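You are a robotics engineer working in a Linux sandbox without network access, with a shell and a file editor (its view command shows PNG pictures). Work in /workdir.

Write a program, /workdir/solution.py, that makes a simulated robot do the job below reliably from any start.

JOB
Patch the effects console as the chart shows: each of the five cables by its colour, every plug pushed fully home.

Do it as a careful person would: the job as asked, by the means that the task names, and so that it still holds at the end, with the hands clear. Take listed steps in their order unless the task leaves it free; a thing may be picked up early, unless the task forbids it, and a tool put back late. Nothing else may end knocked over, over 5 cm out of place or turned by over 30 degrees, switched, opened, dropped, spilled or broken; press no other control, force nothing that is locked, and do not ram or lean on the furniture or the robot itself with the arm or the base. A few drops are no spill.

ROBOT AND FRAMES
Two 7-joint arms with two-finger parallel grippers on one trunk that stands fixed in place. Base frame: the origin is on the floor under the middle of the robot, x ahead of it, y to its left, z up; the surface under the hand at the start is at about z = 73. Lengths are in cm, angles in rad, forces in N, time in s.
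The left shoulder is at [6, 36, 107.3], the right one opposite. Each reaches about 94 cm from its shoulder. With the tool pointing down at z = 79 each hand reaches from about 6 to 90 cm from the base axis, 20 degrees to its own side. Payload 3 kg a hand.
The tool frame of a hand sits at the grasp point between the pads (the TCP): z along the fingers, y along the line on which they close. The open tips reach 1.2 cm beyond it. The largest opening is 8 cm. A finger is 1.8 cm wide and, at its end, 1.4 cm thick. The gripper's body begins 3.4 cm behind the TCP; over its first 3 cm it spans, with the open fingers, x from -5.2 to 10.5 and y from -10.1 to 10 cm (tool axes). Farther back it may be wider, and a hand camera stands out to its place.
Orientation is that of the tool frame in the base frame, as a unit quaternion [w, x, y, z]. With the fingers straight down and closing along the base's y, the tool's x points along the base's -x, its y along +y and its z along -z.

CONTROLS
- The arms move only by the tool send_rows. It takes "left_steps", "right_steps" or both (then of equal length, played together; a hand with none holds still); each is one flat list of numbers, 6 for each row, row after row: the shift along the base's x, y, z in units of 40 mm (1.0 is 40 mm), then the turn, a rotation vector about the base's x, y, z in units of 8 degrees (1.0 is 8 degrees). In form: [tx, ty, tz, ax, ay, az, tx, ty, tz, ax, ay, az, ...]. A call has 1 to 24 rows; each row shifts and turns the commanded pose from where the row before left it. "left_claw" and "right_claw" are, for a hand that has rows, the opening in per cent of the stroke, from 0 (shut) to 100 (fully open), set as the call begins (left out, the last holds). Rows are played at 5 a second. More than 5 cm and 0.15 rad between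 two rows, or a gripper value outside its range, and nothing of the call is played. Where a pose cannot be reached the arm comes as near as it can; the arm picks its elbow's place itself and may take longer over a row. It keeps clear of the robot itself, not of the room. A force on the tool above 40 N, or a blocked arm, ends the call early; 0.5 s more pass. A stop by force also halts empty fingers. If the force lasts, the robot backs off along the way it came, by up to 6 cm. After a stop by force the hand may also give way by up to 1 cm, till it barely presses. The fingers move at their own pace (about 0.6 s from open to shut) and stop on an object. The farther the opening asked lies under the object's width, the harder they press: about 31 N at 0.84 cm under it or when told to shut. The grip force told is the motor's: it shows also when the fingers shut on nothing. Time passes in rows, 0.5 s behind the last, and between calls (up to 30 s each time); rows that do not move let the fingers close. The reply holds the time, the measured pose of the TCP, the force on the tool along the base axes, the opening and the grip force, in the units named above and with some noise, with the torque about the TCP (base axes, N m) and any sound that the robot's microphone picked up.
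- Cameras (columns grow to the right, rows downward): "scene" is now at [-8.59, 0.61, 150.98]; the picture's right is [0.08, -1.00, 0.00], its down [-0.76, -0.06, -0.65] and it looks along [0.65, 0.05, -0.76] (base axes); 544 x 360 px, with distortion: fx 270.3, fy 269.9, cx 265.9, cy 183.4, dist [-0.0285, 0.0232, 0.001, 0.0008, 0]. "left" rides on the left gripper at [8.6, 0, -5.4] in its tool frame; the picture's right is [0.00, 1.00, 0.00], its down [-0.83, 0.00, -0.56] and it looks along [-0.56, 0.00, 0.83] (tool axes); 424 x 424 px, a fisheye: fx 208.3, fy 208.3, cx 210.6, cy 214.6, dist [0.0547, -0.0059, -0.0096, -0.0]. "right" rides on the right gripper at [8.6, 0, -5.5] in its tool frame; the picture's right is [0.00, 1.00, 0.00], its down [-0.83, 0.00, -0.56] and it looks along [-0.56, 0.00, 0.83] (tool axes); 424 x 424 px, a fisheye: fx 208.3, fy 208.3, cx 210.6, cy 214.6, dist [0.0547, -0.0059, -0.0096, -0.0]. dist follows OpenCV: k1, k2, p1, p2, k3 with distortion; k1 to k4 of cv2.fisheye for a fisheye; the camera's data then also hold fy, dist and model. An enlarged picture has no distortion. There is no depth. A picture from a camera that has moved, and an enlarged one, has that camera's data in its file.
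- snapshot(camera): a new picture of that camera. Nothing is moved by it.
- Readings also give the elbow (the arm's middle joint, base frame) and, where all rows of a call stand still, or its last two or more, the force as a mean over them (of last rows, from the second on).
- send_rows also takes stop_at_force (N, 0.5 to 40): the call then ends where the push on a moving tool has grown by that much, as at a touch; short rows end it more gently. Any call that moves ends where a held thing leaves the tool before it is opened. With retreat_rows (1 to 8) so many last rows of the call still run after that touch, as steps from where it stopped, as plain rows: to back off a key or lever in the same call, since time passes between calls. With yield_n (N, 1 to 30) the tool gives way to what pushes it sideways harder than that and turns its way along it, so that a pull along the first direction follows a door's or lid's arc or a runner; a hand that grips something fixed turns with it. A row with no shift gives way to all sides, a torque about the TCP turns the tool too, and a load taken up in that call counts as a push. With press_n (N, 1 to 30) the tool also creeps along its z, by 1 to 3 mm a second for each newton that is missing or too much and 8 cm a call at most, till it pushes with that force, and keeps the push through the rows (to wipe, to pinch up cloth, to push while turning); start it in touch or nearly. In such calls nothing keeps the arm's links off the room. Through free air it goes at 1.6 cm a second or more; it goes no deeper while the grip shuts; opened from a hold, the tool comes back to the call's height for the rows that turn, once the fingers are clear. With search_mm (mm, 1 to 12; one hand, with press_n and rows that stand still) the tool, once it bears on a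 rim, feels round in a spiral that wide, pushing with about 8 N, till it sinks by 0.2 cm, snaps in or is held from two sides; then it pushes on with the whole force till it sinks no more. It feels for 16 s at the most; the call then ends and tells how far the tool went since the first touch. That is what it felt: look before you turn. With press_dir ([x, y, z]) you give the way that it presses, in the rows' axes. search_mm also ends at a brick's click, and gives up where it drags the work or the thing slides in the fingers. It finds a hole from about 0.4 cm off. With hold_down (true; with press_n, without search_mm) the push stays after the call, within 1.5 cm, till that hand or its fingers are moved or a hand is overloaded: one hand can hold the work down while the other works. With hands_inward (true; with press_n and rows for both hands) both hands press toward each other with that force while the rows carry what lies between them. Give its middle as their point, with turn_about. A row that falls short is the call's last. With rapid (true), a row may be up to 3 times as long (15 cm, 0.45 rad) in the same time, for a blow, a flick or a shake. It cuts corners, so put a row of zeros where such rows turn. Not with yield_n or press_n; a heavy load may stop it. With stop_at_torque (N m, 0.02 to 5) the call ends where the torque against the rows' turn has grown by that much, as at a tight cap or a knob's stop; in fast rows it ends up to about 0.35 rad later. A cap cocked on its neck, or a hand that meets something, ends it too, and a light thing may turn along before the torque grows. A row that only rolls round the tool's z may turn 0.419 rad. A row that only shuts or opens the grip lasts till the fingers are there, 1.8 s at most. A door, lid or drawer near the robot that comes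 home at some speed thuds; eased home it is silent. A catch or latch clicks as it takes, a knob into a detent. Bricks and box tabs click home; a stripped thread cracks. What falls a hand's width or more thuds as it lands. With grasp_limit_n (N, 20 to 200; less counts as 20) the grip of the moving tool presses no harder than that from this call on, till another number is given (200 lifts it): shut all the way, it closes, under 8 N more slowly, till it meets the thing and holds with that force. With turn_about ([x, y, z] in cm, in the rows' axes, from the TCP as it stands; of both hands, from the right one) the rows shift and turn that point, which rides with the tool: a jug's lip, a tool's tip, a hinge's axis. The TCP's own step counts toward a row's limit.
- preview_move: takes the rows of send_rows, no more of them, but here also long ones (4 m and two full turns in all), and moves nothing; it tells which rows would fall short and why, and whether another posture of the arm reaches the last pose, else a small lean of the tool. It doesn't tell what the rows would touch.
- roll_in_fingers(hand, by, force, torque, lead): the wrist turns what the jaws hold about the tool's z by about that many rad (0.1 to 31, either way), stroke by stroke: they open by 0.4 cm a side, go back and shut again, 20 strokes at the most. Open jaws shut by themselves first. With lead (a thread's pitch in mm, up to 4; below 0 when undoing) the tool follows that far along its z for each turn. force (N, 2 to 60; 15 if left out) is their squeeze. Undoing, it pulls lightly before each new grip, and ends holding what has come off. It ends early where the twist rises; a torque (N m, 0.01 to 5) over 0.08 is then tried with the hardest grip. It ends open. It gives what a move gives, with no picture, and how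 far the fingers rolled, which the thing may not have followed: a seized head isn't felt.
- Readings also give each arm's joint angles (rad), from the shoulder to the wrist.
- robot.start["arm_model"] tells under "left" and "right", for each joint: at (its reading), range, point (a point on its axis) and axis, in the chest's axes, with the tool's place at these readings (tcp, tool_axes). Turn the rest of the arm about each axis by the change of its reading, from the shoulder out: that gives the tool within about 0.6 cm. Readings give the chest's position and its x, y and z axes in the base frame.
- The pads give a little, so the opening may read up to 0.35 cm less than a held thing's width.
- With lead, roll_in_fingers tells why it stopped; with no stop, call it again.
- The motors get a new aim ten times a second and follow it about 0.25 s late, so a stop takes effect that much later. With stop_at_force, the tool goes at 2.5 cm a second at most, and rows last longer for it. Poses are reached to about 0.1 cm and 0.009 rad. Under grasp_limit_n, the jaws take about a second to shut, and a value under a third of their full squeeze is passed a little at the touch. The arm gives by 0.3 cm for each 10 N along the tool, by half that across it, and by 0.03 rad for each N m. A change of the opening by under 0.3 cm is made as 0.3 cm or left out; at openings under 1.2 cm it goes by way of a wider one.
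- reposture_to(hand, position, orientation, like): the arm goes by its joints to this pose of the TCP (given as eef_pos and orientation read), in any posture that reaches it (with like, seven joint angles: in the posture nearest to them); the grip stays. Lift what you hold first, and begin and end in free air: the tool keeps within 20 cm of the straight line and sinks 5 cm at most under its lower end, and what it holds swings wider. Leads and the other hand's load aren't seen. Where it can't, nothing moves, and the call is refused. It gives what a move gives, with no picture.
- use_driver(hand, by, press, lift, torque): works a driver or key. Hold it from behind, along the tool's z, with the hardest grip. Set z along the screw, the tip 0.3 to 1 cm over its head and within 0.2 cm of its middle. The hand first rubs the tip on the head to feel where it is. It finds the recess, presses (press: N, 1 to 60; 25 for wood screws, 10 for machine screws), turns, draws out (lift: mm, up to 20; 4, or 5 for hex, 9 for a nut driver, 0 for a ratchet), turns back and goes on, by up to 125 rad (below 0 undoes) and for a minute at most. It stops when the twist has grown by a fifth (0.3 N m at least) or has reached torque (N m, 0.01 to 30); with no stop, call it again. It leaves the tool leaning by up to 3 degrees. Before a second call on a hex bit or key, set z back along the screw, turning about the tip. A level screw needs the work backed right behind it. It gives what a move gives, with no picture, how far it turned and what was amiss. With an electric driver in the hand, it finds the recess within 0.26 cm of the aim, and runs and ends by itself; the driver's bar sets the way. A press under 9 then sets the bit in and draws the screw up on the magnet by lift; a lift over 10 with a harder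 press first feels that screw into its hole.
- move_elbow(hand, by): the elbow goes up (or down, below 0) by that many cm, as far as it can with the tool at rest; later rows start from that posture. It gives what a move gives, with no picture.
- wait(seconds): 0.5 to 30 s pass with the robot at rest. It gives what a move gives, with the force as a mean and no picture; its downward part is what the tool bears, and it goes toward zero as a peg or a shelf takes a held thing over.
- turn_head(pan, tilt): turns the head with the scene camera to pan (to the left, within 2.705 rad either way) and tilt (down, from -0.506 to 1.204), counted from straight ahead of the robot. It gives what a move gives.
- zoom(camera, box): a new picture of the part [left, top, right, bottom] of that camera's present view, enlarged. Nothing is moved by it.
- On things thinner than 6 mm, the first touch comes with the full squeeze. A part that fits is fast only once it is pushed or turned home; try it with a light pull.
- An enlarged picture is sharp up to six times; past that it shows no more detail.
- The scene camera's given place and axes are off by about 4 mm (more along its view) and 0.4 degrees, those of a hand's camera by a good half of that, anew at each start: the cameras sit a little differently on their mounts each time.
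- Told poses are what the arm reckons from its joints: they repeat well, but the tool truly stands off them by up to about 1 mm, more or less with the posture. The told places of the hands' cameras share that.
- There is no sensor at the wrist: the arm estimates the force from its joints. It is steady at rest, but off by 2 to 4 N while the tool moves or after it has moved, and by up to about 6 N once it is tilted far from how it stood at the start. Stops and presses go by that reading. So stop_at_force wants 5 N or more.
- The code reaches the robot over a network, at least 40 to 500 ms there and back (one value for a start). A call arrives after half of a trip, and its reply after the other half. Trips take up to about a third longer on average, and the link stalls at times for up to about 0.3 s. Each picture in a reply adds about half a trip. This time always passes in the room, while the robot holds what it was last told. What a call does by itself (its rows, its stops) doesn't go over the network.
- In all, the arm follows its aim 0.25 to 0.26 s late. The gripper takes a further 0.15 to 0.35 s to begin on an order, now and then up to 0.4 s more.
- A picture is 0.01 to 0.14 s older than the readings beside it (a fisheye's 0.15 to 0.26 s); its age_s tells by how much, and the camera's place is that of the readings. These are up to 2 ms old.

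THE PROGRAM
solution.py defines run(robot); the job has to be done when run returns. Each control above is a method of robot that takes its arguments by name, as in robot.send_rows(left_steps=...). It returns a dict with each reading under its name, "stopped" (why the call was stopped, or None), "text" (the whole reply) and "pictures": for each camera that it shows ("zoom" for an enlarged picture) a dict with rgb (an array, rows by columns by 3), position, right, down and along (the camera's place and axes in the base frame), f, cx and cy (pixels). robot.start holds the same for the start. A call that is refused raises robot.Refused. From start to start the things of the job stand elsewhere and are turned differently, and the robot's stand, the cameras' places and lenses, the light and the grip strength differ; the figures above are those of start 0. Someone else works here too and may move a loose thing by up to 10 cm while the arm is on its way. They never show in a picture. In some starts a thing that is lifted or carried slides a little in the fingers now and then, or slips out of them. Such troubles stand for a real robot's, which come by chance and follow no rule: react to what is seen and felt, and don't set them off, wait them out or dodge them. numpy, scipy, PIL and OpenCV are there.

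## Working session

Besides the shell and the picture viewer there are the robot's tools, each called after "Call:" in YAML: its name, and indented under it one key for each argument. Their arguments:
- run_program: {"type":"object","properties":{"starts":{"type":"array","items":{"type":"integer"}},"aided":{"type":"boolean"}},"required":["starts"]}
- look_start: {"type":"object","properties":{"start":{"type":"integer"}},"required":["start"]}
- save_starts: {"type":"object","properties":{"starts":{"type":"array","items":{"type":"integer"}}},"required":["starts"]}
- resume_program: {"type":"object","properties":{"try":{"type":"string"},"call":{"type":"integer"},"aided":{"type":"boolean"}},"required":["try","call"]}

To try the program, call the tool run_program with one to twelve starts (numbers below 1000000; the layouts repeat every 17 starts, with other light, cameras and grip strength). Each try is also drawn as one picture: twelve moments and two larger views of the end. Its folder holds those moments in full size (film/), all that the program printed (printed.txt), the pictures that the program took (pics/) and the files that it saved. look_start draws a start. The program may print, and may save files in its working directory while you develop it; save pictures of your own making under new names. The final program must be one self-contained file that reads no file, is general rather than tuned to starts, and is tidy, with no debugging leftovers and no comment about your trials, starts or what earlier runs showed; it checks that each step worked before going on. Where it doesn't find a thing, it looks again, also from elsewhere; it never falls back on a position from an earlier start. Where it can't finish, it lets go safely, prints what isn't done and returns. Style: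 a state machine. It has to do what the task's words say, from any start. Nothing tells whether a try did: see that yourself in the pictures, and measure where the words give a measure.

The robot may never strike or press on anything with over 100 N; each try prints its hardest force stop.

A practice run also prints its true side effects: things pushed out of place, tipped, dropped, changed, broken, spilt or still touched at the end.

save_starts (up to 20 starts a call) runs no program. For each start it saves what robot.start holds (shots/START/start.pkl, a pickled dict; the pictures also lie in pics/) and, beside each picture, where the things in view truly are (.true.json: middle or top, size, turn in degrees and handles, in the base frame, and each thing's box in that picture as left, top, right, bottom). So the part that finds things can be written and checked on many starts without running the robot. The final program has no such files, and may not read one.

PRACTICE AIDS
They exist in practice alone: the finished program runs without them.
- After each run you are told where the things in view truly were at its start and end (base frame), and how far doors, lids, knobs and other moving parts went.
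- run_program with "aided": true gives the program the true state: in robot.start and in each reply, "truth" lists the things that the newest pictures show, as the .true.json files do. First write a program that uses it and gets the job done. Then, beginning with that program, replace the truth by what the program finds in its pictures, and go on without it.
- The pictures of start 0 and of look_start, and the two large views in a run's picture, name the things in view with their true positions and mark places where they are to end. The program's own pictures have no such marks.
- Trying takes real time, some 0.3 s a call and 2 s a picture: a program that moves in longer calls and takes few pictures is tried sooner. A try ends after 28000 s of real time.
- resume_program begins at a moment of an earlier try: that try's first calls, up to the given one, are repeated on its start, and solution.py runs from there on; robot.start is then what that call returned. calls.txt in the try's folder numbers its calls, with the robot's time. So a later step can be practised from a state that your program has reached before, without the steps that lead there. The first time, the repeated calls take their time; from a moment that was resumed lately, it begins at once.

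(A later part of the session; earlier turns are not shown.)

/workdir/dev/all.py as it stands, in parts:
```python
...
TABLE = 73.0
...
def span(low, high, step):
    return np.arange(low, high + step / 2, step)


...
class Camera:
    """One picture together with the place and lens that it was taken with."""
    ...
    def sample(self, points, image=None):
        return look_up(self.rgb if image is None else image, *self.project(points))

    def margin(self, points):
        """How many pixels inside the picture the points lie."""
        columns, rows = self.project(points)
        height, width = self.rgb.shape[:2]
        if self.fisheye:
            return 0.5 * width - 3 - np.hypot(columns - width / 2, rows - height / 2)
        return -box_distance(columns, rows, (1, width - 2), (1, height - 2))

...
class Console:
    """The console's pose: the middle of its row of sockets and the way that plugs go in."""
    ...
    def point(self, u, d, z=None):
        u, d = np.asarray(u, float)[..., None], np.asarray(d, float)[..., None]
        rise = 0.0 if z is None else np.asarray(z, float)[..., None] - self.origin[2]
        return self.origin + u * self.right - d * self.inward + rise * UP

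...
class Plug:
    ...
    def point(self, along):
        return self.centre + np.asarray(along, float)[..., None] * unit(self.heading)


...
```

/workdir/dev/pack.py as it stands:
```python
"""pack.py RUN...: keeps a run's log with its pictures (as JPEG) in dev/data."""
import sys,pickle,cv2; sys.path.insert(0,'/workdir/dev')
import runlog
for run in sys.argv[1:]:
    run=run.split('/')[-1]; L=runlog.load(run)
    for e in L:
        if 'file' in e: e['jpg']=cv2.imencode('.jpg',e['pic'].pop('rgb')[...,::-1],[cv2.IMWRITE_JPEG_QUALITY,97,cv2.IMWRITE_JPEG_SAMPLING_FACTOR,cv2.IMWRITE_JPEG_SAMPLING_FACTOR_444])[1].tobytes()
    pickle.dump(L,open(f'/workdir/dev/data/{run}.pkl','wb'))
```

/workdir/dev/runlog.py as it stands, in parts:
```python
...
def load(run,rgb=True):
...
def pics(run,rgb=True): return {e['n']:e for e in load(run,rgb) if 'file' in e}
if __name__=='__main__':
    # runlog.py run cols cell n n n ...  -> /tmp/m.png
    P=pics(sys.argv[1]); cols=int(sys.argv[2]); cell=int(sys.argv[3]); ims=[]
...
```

Call:
run_program:
  starts: [0,1,3,4,13,14,10,6,12,15,16,27]
  aided: true

```text
start 0: the program ran to its end; ended at 63 s after 32 calls; force stops 0; side effects: none; picture: runs/021_start0/film.png
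truly, at the start (base frame, cm): red patch cable middle [42.0, 11.3, 73.3]; red patch plug middle [51.1, 20.2, 73.7], turned -59.0 degrees; red patch plug middle [54.2, 15.0, 73.7], turned -59.0 degrees; white patch cable middle [39.7, 29.8, 73.3]; white patch plug middle [51.9, 33.4, 73.7], turned -87.0 degrees; white patch plug middle [52.2, 27.4, 73.7], turned -87.0 degrees; green patch cable middle [43.2, -15.1, 73.5]; green patch plug middle [51.1, -6.0, 73.7], turned -56.0 degrees; green patch plug middle [55.7, -10.3, 73.7], turned -59.0 degrees; purple patch cable middle [47.3, 0.8, 73.3]; purple patch plug middle [57.4, 8.5, 73.7], turned -66.0 degrees; purple patch plug middle [59.8, 3.0, 73.7], turned -66.0 degrees; orange patch cable middle [43.8, -18.0, 73.5]; orange patch plug middle [56.7, -19.8, 73.7], turned -113.0 degrees; orange patch plug middle [53.9, -25.3, 73.7], turned -109.0 degrees; effects console middle [74.1, 3.0, 76.7], turned -88.0 degrees
truly, at the end (base frame, cm): red patch cable middle [42.0, 11.3, 73.3]; red patch plug middle [51.1, 20.2, 73.7], turned -59.0 degrees; red patch plug middle [54.2, 15.0, 73.7], turned -59.0 degrees; white patch cable middle [39.7, 29.8, 73.3]; white patch plug middle [51.9, 33.4, 73.7], turned -87.0 degrees; white patch plug middle [52.2, 27.4, 73.7], turned -87.0 degrees; green patch cable middle [43.2, -15.1, 73.5]; green patch plug middle [51.1, -6.0, 73.7], turned -56.0 degrees; green patch plug middle [55.7, -10.3, 73.7], turned -59.0 degrees; purple patch cable middle [47.3, 0.8, 73.3]; purple patch plug middle [57.4, 8.5, 73.7], turned -66.0 degrees; purple patch plug middle [59.8, 3.0, 73.7], turned -66.0 degrees; orange patch cable middle [43.8, -18.0, 73.5]; orange patch plug middle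 [56.7, -19.8, 73.7], turned -113.0 degrees; orange patch plug middle [53.9, -25.3, 73.7], turned -109.0 degrees

start 1: the program ran to its end; ended at 54 s after 32 calls; force stops 0; side effects: none; picture: runs/021_start1/film.png
truly, at the start (base frame, cm): red patch cable middle [44.8, 27.4, 73.3]; red patch plug middle [57.5, 28.0, 73.7], turned -101.0 degrees; red patch plug middle [56.3, 22.1, 73.7], turned -101.0 degrees; white patch cable middle [46.8, 40.6, 73.3]; white patch plug middle [59.5, 41.7, 73.7], turned -98.0 degrees; white patch plug middle [58.6, 35.8, 73.7], turned -98.0 degrees; green patch cable middle [46.2, -1.9, 73.6]; green patch plug middle [58.4, 1.4, 73.7], turned -89.0 degrees; green patch plug middle [58.7, -4.5, 73.7], turned -87.0 degrees; purple patch cable middle [46.7, 5.5, 73.3]; purple patch plug middle [55.6, 14.6, 73.7], turned -58.0 degrees; purple patch plug middle [58.7, 9.6, 73.7], turned -58.0 degrees; orange patch cable middle [59.4, -26.6, 73.3]; orange patch plug middle [71.1, -21.5, 73.7], turned -80.0 degrees; orange patch plug middle [72.1, -27.5, 73.7], turned -80.0 degrees; effects console middle [71.3, 8.3, 76.7], turned -88.0 degrees
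truly, at the end (base frame, cm): red patch cable middle [44.8, 27.4, 73.3]; red patch plug middle [57.5, 28.0, 73.7], turned -101.0 degrees; red patch plug middle [56.3, 22.1, 73.7], turned -101.0 degrees; white patch cable middle [46.8, 40.6, 73.3]; white patch plug middle [59.5, 41.7, 73.7], turned -98.0 degrees; white patch plug middle [58.6, 35.8, 73.7], turned -98.0 degrees; green patch cable middle [46.2, -1.9, 73.6]; green patch plug middle [58.4, 1.4, 73.7], turned -89.0 degrees; green patch plug middle [58.7, -4.5, 73.7], turned -87.0 degrees; purple patch cable middle [46.7, 5.5, 73.3]; purple patch plug middle [55.6, 14.6, 73.7], turned -58.0 degrees; purple patch plug middle [58.7, 9.6, 73.7], turned -58.0 degrees; orange patch cable middle [59.4, -26.6, 73.3]; orange patch plug middle [71.1, -21.5, 73.7], turned -80.0 degrees; orange patch plug middle [72.1, -27.5, 73.7], turned -80.0 degrees

start 3: the program ran to its end; ended at 54 s after 32 calls; force stops 0; side effects: none; picture: runs/021_start3/film.png
truly, at the start (base frame, cm): red patch cable middle [55.9, -1.9, 73.5]; red patch plug middle [67.7, 3.3, 73.7], turned -79.0 degrees; red patch plug middle [68.4, -3.0, 73.7], turned -81.0 degrees; white patch cable middle [69.5, 22.7, 73.3]; white patch plug middle [81.9, 25.4, 73.7], turned -91.0 degrees; white patch plug middle [81.8, 19.4, 73.7], turned -91.0 degrees; green patch cable middle [54.9, -22.0, 73.3]; green patch plug middle [67.6, -21.0, 73.7], turned -99.0 degrees; green patch plug middle [66.7, -27.0, 73.7], turned -99.0 degrees; purple patch cable middle [56.1, -9.4, 73.5]; purple patch plug middle [68.3, -6.5, 73.7], turned -92.0 degrees; purple patch plug middle [68.6, -13.0, 73.7], turned -93.0 degrees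; orange patch cable middle [50.3, -34.3, 73.3]; orange patch plug middle [63.1, -34.9, 73.7], turned -107.0 degrees; orange patch plug middle [61.3, -40.7, 73.7], turned -107.0 degrees
truly, at the end (base frame, cm): red patch cable middle [55.9, -1.9, 73.5]; red patch plug middle [67.7, 3.3, 73.7], turned -79.0 degrees; red patch plug middle [68.4, -3.0, 73.7], turned -81.0 degrees; white patch cable middle [69.5, 22.7, 73.3]; white patch plug middle [81.9, 25.4, 73.7], turned -91.0 degrees; white patch plug middle [81.8, 19.4, 73.7], turned -91.0 degrees; green patch cable middle [54.9, -22.0, 73.3]; green patch plug middle [67.6, -21.0, 73.7], turned -99.0 degrees; green patch plug middle [66.7, -27.0, 73.7], turned -99.0 degrees; purple patch cable middle [56.1, -9.4, 73.5]; purple patch plug middle [68.3, -6.5, 73.7], turned -92.0 degrees; purple patch plug middle [68.6, -13.0, 73.7], turned -93.0 degrees; orange patch cable middle [50.3, -34.3, 73.3]; orange patch plug middle [63.1, -34.9, 73.7], turned -107.0 degrees; orange patch plug middle [61.3, -40.7, 73.7], turned -107.0 degrees

start 4: the program ran to its end; ended at 60 s after 32 calls; force stops 0; side effects: none; picture: runs/021_start4/film.png
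truly, at the start (base frame, cm): red patch cable middle [47.9, 18.3, 73.3]; red patch plug middle [60.3, 21.3, 73.7], turned -90.0 degrees; red patch plug middle [60.3, 15.3, 73.7], turned -90.0 degrees; white patch cable middle [47.4, 28.4, 73.3]; white patch plug middle [58.1, 35.4, 73.7], turned -71.0 degrees; white patch plug middle [60.1, 29.7, 73.7], turned -71.0 degrees; green patch cable middle [48.3, -4.2, 73.5]; green patch plug middle [61.0, -3.8, 73.7], turned -100.0 degrees; green patch plug middle [59.8, -9.5, 73.7], turned -101.0 degrees; purple patch cable middle [51.8, 2.7, 73.3]; purple patch plug middle [63.6, 7.6, 73.7], turned -81.0 degrees; purple patch plug middle [64.4, 1.7, 73.7], turned -79.0 degrees; orange patch cable middle [53.3, -21.5, 73.3]; orange patch plug middle [65.8, -24.1, 73.7], turned -115.0 degrees; orange patch plug middle [63.2, -29.5, 73.7], turned -115.0 degrees; effects console middle [77.8, 2.7, 76.7], turned -89.0 degrees
truly, at the end (base frame, cm): red patch cable middle [47.9, 18.3, 73.3]; red patch plug middle [60.3, 21.3, 73.7], turned -90.0 degrees; red patch plug middle [60.3, 15.3, 73.7], turned -90.0 degrees; white patch cable middle [47.4, 28.4, 73.3]; white patch plug middle [58.1, 35.4, 73.7], turned -71.0 degrees; white patch plug middle [60.1, 29.7, 73.7], turned -71.0 degrees; green patch cable middle [48.3, -4.2, 73.5]; green patch plug middle [61.0, -3.8, 73.7], turned -100.0 degrees; green patch plug middle [59.8, -9.5, 73.7], turned -101.0 degrees; purple patch cable middle [51.8, 2.7, 73.3]; purple patch plug middle [63.6, 7.6, 73.7], turned -81.0 degrees; purple patch plug middle [64.4, 1.7, 73.7], turned -79.0 degrees; orange patch cable middle [53.3, -21.5, 73.3]; orange patch plug middle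 [65.8, -24.1, 73.7], turned -115.0 degrees; orange patch plug middle [63.2, -29.5, 73.7], turned -115.0 degrees

start 13: the program ran to its end; ended at 54 s after 31 calls; force stops 0; side effects: none; picture: runs/021_start13/film.png
truly, at the start (base frame, cm): red patch cable middle [50.3, 20.8, 73.6]; red patch plug middle [63.1, 18.9, 73.7], turned -113.0 degrees; red patch plug middle [60.5, 13.4, 73.7], turned -110.0 degrees; white patch cable middle [51.4, 25.4, 73.3]; white patch plug middle [62.5, 31.6, 73.7], turned -75.0 degrees; white patch plug middle [64.1, 25.8, 73.7], turned -75.0 degrees; green patch cable middle [50.4, -15.2, 73.3]; green patch plug middle [60.1, -7.1, 73.7], turned -65.0 degrees; green patch plug middle [62.9, -12.4, 73.7], turned -64.0 degrees; purple patch cable middle [51.2, -3.3, 73.3]; purple patch plug middle [59.4, 6.4, 73.7], turned -54.0 degrees; purple patch plug middle [63.0, 1.6, 73.7], turned -54.0 degrees; orange patch cable middle [51.8, -18.2, 73.7]; orange patch plug middle [65.4, -19.1, 73.7], turned -104.0 degrees; orange patch plug middle [61.7, -24.8, 73.7], turned -105.0 degrees; effects console middle [76.8, 3.9, 76.7], turned -92.0 degrees
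truly, at the end (base frame, cm): red patch cable middle [50.3, 20.8, 73.6]; red patch plug middle [63.1, 18.9, 73.7], turned -113.0 degrees; red patch plug middle [60.5, 13.4, 73.7], turned -110.0 degrees; white patch cable middle [51.4, 25.4, 73.3]; white patch plug middle [62.5, 31.6, 73.7], turned -75.0 degrees; white patch plug middle [64.1, 25.8, 73.7], turned -75.0 degrees; green patch cable middle [50.4, -15.2, 73.3]; green patch plug middle [60.1, -7.1, 73.7], turned -65.0 degrees; green patch plug middle [62.9, -12.4, 73.7], turned -64.0 degrees; purple patch cable middle [51.2, -3.3, 73.3]; purple patch plug middle [59.4, 6.4, 73.7], turned -54.0 degrees; purple patch plug middle [63.0, 1.6, 73.7], turned -54.0 degrees; orange patch cable middle [51.8, -18.2, 73.7]; orange patch plug middle [65.4, -19.1, 73.7], turned -104.0 degrees; orange patch plug middle [61.7, -24.8, 73.7], turned -105.0 degrees

start 14: the program ran to its end; ended at 52 s after 31 calls; force stops 0; side effects: none; picture: runs/021_start14/film.png
truly, at the start (base frame, cm): red patch cable middle [52.6, 7.2, 73.5]; red patch plug middle [64.0, 13.0, 73.7], turned -77.0 degrees; red patch plug middle [65.3, 7.1, 73.7], turned -76.0 degrees; white patch cable middle [51.9, 27.3, 73.3]; white patch plug middle [64.5, 26.0, 73.7], turned -110.0 degrees; white patch plug middle [62.5, 20.4, 73.7], turned -109.0 degrees; green patch cable middle [44.7, -12.6, 73.4]; green patch plug middle [56.9, -8.0, 73.7], turned -83.0 degrees; green patch plug middle [57.0, -14.4, 73.7], turned -81.0 degrees; purple patch cable middle [49.2, -0.6, 73.4]; purple patch plug middle [61.3, 2.1, 73.7], turned -93.0 degrees; purple patch plug middle [61.9, -4.0, 73.7], turned -92.0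 degrees; orange patch cable middle [49.5, -21.5, 73.6]; orange patch plug middle [61.8, -24.6, 73.7], turned -118.0 degrees; orange patch plug middle [59.0, -30.0, 73.7], turned -118.0 degrees; effects console middle [78.8, -1.9, 76.7], turned -86.0 degrees
truly, at the end (base frame, cm): red patch cable middle [52.6, 7.2, 73.5]; red patch plug middle [64.0, 13.0, 73.7], turned -77.0 degrees; red patch plug middle [65.3, 7.1, 73.7], turned -76.0 degrees; white patch cable middle [51.9, 27.3, 73.3]; white patch plug middle [64.5, 26.0, 73.7], turned -110.0 degrees; white patch plug middle [62.5, 20.4, 73.7], turned -109.0 degrees; green patch cable middle [44.7, -12.6, 73.4]; green patch plug middle [56.9, -8.0, 73.7], turned -83.0 degrees; green patch plug middle [57.0, -14.4, 73.7], turned -81.0 degrees; purple patch cable middle [49.2, -0.6, 73.4]; purple patch plug middle [61.3, 2.1, 73.7], turned -93.0 degrees; purple patch plug middle [61.9, -4.0, 73.7], turned -92.0 degrees; orange patch cable middle [49.5, -21.5, 73.6]; orange patch plug middle [61.8, -24.6, 73.7], turned -118.0 degrees; orange patch plug middle [59.0, -30.0, 73.7], turned -118.0 degrees

start 10: the program ran to its end; ended at 57 s after 31 calls; force stops 0; side effects: none; picture: runs/021_start10/film.png
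truly, at the start (base frame, cm): red patch cable middle [52.5, 14.7, 73.3]; red patch plug middle [64.4, 19.3, 73.7], turned -82.0 degrees; red patch plug middle [65.2, 13.3, 73.7], turned -82.0 degrees; white patch cable middle [48.4, 36.1, 73.3]; white patch plug middle [60.6, 32.5, 73.7], turned -120.0 degrees; white patch plug middle [57.6, 27.3, 73.7], turned -120.0 degrees; green patch cable middle [52.7, -9.3, 73.3]; green patch plug middle [64.9, -5.7, 73.7], turned -87.0 degrees; green patch plug middle [65.2, -11.7, 73.7], turned -87.0 degrees; purple patch cable middle [47.6, 0.1, 73.3]; purple patch plug middle [58.0, 7.5, 73.7], turned -68.0 degrees; purple patch plug middle [60.2, 1.9, 73.7], turned -68.0 degrees; orange patch cable middle [55.7, -22.0, 73.3]; orange patch plug middle [68.4, -22.9, 73.7], turned -108.0 degrees; orange patch plug middle [66.6, -28.6, 73.7], turned -107.0 degrees; effects console middle [77.6, 7.5, 76.7], turned -88.0 degrees
truly, at the end (base frame, cm): red patch cable middle [52.5, 14.7, 73.3]; red patch plug middle [64.4, 19.3, 73.7], turned -82.0 degrees; red patch plug middle [65.2, 13.3, 73.7], turned -82.0 degrees; white patch cable middle [48.4, 36.1, 73.3]; white patch plug middle [60.6, 32.5, 73.7], turned -120.0 degrees; white patch plug middle [57.6, 27.3, 73.7], turned -120.0 degrees; green patch cable middle [52.7, -9.3, 73.3]; green patch plug middle [64.9, -5.7, 73.7], turned -87.0 degrees; green patch plug middle [65.2, -11.7, 73.7], turned -87.0 degrees; purple patch cable middle [47.6, 0.1, 73.3]; purple patch plug middle [58.0, 7.5, 73.7], turned -68.0 degrees; purple patch plug middle [60.2, 1.9, 73.7], turned -68.0 degrees; orange patch cable middle [55.7, -22.0, 73.3]; orange patch plug middle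 [68.4, -22.9, 73.7], turned -108.0 degrees; orange patch plug middle [66.6, -28.6, 73.7], turned -107.0 degrees

start 6: the program ran to its end; ended at 60 s after 32 calls; force stops 0; side effects: none; picture: runs/021_start6/film.png
truly, at the start (base frame, cm): red patch cable middle [49.8, -1.7, 73.3]; red patch plug middle [60.8, 4.7, 73.7], turned -74.0 degrees; red patch plug middle [62.5, -1.1, 73.7], turned -74.0 degrees; white patch cable middle [46.7, 14.1, 73.3]; white patch plug middle [58.6, 18.6, 73.7], turned -83.0 degrees; white patch plug middle [59.3, 12.6, 73.7], turned -83.0 degrees; green patch cable middle [47.5, -29.7, 73.3]; green patch plug middle [57.3, -21.5, 73.7], turned -64.0 degrees; green patch plug middle [59.9, -26.9, 73.7], turned -64.0 degrees; purple patch cable middle [47.4, -13.2, 73.3]; purple patch plug middle [59.9, -10.6, 73.7], turned -92.0 degrees; purple patch plug middle [59.7, -16.6, 73.7], turned -92.0 degrees; orange patch cable middle [62.2, -34.4, 73.3]; orange patch plug middle [73.7, -39.9, 73.7], turned -129.0 degrees; orange patch plug middle [69.9, -44.6, 73.7], turned -129.0 degrees; effects console middle [78.4, -5.8, 76.7], turned -96.0 degrees
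truly, at the end (base frame, cm): red patch cable middle [49.8, -1.7, 73.3]; red patch plug middle [60.8, 4.7, 73.7], turned -74.0 degrees; red patch plug middle [62.5, -1.1, 73.7], turned -74.0 degrees; white patch cable middle [46.7, 14.1, 73.3]; white patch plug middle [58.6, 18.6, 73.7], turned -83.0 degrees; white patch plug middle [59.3, 12.6, 73.7], turned -83.0 degrees; green patch cable middle [47.5, -29.7, 73.3]; green patch plug middle [57.3, -21.5, 73.7], turned -64.0 degrees; green patch plug middle [59.9, -26.9, 73.7], turned -64.0 degrees; purple patch cable middle [47.4, -13.2, 73.3]; purple patch plug middle [59.9, -10.6, 73.7], turned -92.0 degrees; purple patch plug middle [59.7, -16.6, 73.7], turned -92.0 degrees; orange patch cable middle [62.2, -34.4, 73.3]; orange patch plug middle [73.7, -39.9, 73.7], turned -129.0 degrees; orange patch plug middle [69.9, -44.6, 73.7], turned -129.0 degrees

start 12: the program ran to its end; ended at 56 s after 32 calls; force stops 0; side effects: none; picture: runs/021_start12/film.png
truly, at the start (base frame, cm): red patch cable middle [40.7, 20.6, 73.3]; red patch plug middle [52.8, 24.6, 73.7], turned -85.0 degrees; red patch plug middle [53.3, 18.6, 73.7], turned -85.0 degrees; white patch cable middle [43.1, 39.2, 73.3]; white patch plug middle [55.8, 37.8, 73.7], turned -110.0 degrees; white patch plug middle [53.7, 32.1, 73.7], turned -110.0 degrees; green patch cable middle [43.6, -7.6, 73.3]; green patch plug middle [54.5, -0.9, 73.7], turned -72.0 degrees; green patch plug middle [56.3, -6.7, 73.7], turned -72.0 degrees; purple patch cable middle [46.0, 12.7, 73.3]; purple patch plug middle [58.9, 11.4, 73.7], turned -120.0 degrees; purple patch plug middle [56.0, 6.2, 73.7], turned -119.0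 degrees; orange patch cable middle [46.8, -22.4, 73.3]; orange patch plug middle [58.4, -17.1, 73.7], turned -79.0 degrees; orange patch plug middle [59.5, -23.0, 73.7], turned -79.0 degrees; effects console middle [72.1, 14.0, 76.7], turned -88.0 degrees
truly, at the end (base frame, cm): red patch cable middle [40.7, 20.6, 73.3]; red patch plug middle [52.8, 24.6, 73.7], turned -85.0 degrees; red patch plug middle [53.3, 18.6, 73.7], turned -85.0 degrees; white patch cable middle [43.1, 39.2, 73.3]; white patch plug middle [55.8, 37.8, 73.7], turned -110.0 degrees; white patch plug middle [53.7, 32.1, 73.7], turned -110.0 degrees; green patch cable middle [43.6, -7.6, 73.3]; green patch plug middle [54.5, -0.9, 73.7], turned -72.0 degrees; green patch plug middle [56.3, -6.7, 73.7], turned -72.0 degrees; purple patch cable middle [46.0, 12.7, 73.3]; purple patch plug middle [58.9, 11.4, 73.7], turned -120.0 degrees; purple patch plug middle [56.0, 6.2, 73.7], turned -119.0 degrees; orange patch cable middle [46.8, -22.4, 73.3]; orange patch plug middle [58.4, -17.1, 73.7], turned -79.0 degrees; orange patch plug middle [59.5, -23.0, 73.7], turned -79.0 degrees

start 15: the program ran to its end; ended at 58 s after 32 calls; force stops 0; side effects: none; picture: runs/021_start15/film.png
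truly, at the start (base frame, cm): red patch cable middle [55.1, 24.0, 73.3]; red patch plug middle [67.8, 22.7, 73.7], turned -109.0 degrees; red patch plug middle [65.8, 17.1, 73.7], turned -109.0 degrees; white patch cable middle [57.4, 39.7, 73.3]; white patch plug middle [70.2, 38.9, 73.7], turned -107.0 degrees; white patch plug middle [68.4, 33.1, 73.7], turned -107.0 degrees; green patch cable middle [55.6, 1.9, 73.3]; green patch plug middle [68.4, 2.3, 73.7], turned -101.0 degrees; green patch plug middle [67.1, -3.6, 73.7], turned -102.0 degrees; purple patch cable middle [56.7, 9.8, 73.5]; purple patch plug middle [68.8, 12.6, 73.7], turned -91.0 degrees; purple patch plug middle [69.2, 8.4, 73.7], turned -83.0 degrees; orange patch cable middle [63.8, -29.1, 73.3]; orange patch plug middle [73.9, -21.3, 73.7], turned -66.0 degrees; orange patch plug middle [76.3, -26.8, 73.7], turned -66.0 degrees; effects console middle [82.9, 11.9, 76.7], turned -88.0 degrees
truly, at the end (base frame, cm): red patch cable middle [55.1, 24.0, 73.3]; red patch plug middle [67.8, 22.7, 73.7], turned -109.0 degrees; red patch plug middle [65.8, 17.1, 73.7], turned -109.0 degrees; white patch cable middle [57.4, 39.7, 73.3]; white patch plug middle [70.2, 38.9, 73.7], turned -107.0 degrees; white patch plug middle [68.4, 33.1, 73.7], turned -107.0 degrees; green patch cable middle [55.6, 1.9, 73.3]; green patch plug middle [68.4, 2.3, 73.7], turned -101.0 degrees; green patch plug middle [67.1, -3.6, 73.7], turned -102.0 degrees; purple patch cable middle [56.7, 9.8, 73.5]; purple patch plug middle [68.8, 12.6, 73.7], turned -91.0 degrees; purple patch plug middle [69.2, 8.4, 73.7], turned -83.0 degrees; orange patch cable middle [63.8, -29.1, 73.3]; orange patch plug middle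 [73.9, -21.3, 73.7], turned -66.0 degrees; orange patch plug middle [76.3, -26.8, 73.7], turned -66.0 degrees

start 16: the program ran to its end; ended at 51 s after 31 calls; force stops 0; side effects: none; picture: runs/021_start16/film.png
truly, at the start (base frame, cm): red patch cable middle [44.8, 8.2, 73.3]; red patch plug middle [57.5, 9.6, 73.7], turned -98.0 degrees; red patch plug middle [56.7, 3.7, 73.7], turned -97.0 degrees; white patch cable middle [57.7, 23.2, 73.3]; white patch plug middle [69.0, 29.2, 73.7], turned -76.0 degrees; white patch plug middle [70.5, 23.4, 73.7], turned -76.0 degrees; green patch cable middle [42.5, -22.2, 73.3]; green patch plug middle [53.5, -15.7, 73.7], turned -73.0 degrees; green patch plug middle [55.2, -21.5, 73.7], turned -73.0 degrees; purple patch cable middle [45.4, -1.4, 73.3]; purple patch plug middle [58.1, -2.0, 73.7], turned -106.0 degrees; purple patch plug middle [56.4, -7.8, 73.7], turned -106.0 degrees; orange patch cable middle [45.3, -34.4, 73.3]; orange patch plug middle [57.9, -32.3, 73.7], turned -94.0 degrees; orange patch plug middle [57.5, -38.2, 73.7], turned -94.0 degrees; effects console middle [70.6, -6.7, 76.7], turned -88.0 degrees
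truly, at the end (base frame, cm): red patch cable middle [44.8, 8.2, 73.3]; red patch plug middle [57.5, 9.6, 73.7], turned -98.0 degrees; red patch plug middle [56.7, 3.7, 73.7], turned -97.0 degrees; white patch cable middle [57.7, 23.2, 73.3]; white patch plug middle [69.0, 29.2, 73.7], turned -76.0 degrees; white patch plug middle [70.5, 23.4, 73.7], turned -76.0 degrees; green patch cable middle [42.5, -22.2, 73.3]; green patch plug middle [53.5, -15.7, 73.7], turned -73.0 degrees; green patch plug middle [55.2, -21.5, 73.7], turned -73.0 degrees; purple patch cable middle [45.4, -1.4, 73.3]; purple patch plug middle [58.1, -2.0, 73.7], turned -106.0 degrees; purple patch plug middle [56.4, -7.8, 73.7], turned -106.0 degrees; orange patch cable middle [45.3, -34.4, 73.3]; orange patch plug middle [57.9, -32.3, 73.7], turned -94.0 degrees; orange patch plug middle [57.5, -38.2, 73.7], turned -94.0 degrees

start 27: the program ran to its end; ended at 51 s after 31 calls; force stops 0; side effects: none; picture: runs/021_start27/film.png
truly, at the start (base frame, cm): red patch cable middle [52.5, 14.7, 73.3]; red patch plug middle [64.4, 19.3, 73.7], turned -82.0 degrees; red patch plug middle [65.2, 13.3, 73.7], turned -82.0 degrees; white patch cable middle [48.4, 36.1, 73.3]; white patch plug middle [60.6, 32.5, 73.7], turned -120.0 degrees; white patch plug middle [57.6, 27.3, 73.7], turned -120.0 degrees; green patch cable middle [52.7, -9.3, 73.3]; green patch plug middle [64.9, -5.7, 73.7], turned -87.0 degrees; green patch plug middle [65.2, -11.7, 73.7], turned -87.0 degrees; purple patch cable middle [47.6, 0.1, 73.3]; purple patch plug middle [58.0, 7.5, 73.7], turned -68.0 degrees; purple patch plug middle [60.2, 1.9, 73.7], turned -68.0 degrees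; orange patch cable middle [55.7, -22.0, 73.3]; orange patch plug middle [68.4, -22.9, 73.7], turned -108.0 degrees; orange patch plug middle [66.6, -28.6, 73.7], turned -107.0 degrees; effects console middle [77.6, 7.5, 76.7], turned -88.0 degrees
truly, at the end (base frame, cm): red patch cable middle [52.5, 14.7, 73.3]; red patch plug middle [64.4, 19.3, 73.7], turned -82.0 degrees; red patch plug middle [65.2, 13.3, 73.7], turned -82.0 degrees; white patch cable middle [48.4, 36.1, 73.3]; white patch plug middle [60.6, 32.5, 73.7], turned -120.0 degrees; white patch plug middle [57.6, 27.3, 73.7], turned -120.0 degrees; green patch cable middle [52.7, -9.3, 73.3]; green patch plug middle [64.9, -5.7, 73.7], turned -87.0 degrees; green patch plug middle [65.2, -11.7, 73.7], turned -87.0 degrees; purple patch cable middle [47.6, 0.1, 73.3]; purple patch plug middle [58.0, 7.5, 73.7], turned -68.0 degrees; purple patch plug middle [60.2, 1.9, 73.7], turned -68.0 degrees; orange patch cable middle [55.7, -22.0, 73.3]; orange patch plug middle [68.4, -22.9, 73.7], turned -108.0 degrees; orange patch plug middle [66.6, -28.6, 73.7], turned -107.0 degrees
```

```bash
cd /workdir; python dev/pack.py runs/021_*; cat > dev/t25.py <<'E'
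import sys; sys.path.insert(0,'dev')
from all import *
import runlog
def survey(run,k=0):
    L=runlog.load(run); i=[i for i,e in enumerate(L) if e['state']=='table'][k]; e=L[i]
    con=Console(*e['console']); cams=[Camera(x['pic'],e['shift']) for x in L[i-2:i]]
    return con,cams,e
if __name__=='__main__':
    ims=[]
    for s in (0,1,3,4,13,14,15,12):
        con,cams,e=survey(f'021_start{s}')
        u,d=np.meshgrid(span(-44,44,0.11),span(2,35,0.11)); P=con.point(u,d,TABLE+0.3)
        im=np.where((cams[0].margin(P)>cams[1].margin(P))[...,None],cams[0].sample(P),cams[1].sample(P)).astype(np.uint8)[...,::-1].copy()
        cv2.putText(im,str(s),(5,20),0,0.7,(0,255,255),2); ims.append(im)
    cv2.imwrite('/tmp/m.png',np.vstack([np.hstack(ims[k:k+2]) for k in range(0,8,2)]))
E
python dev/t25.py
```

```text
(no output)
```

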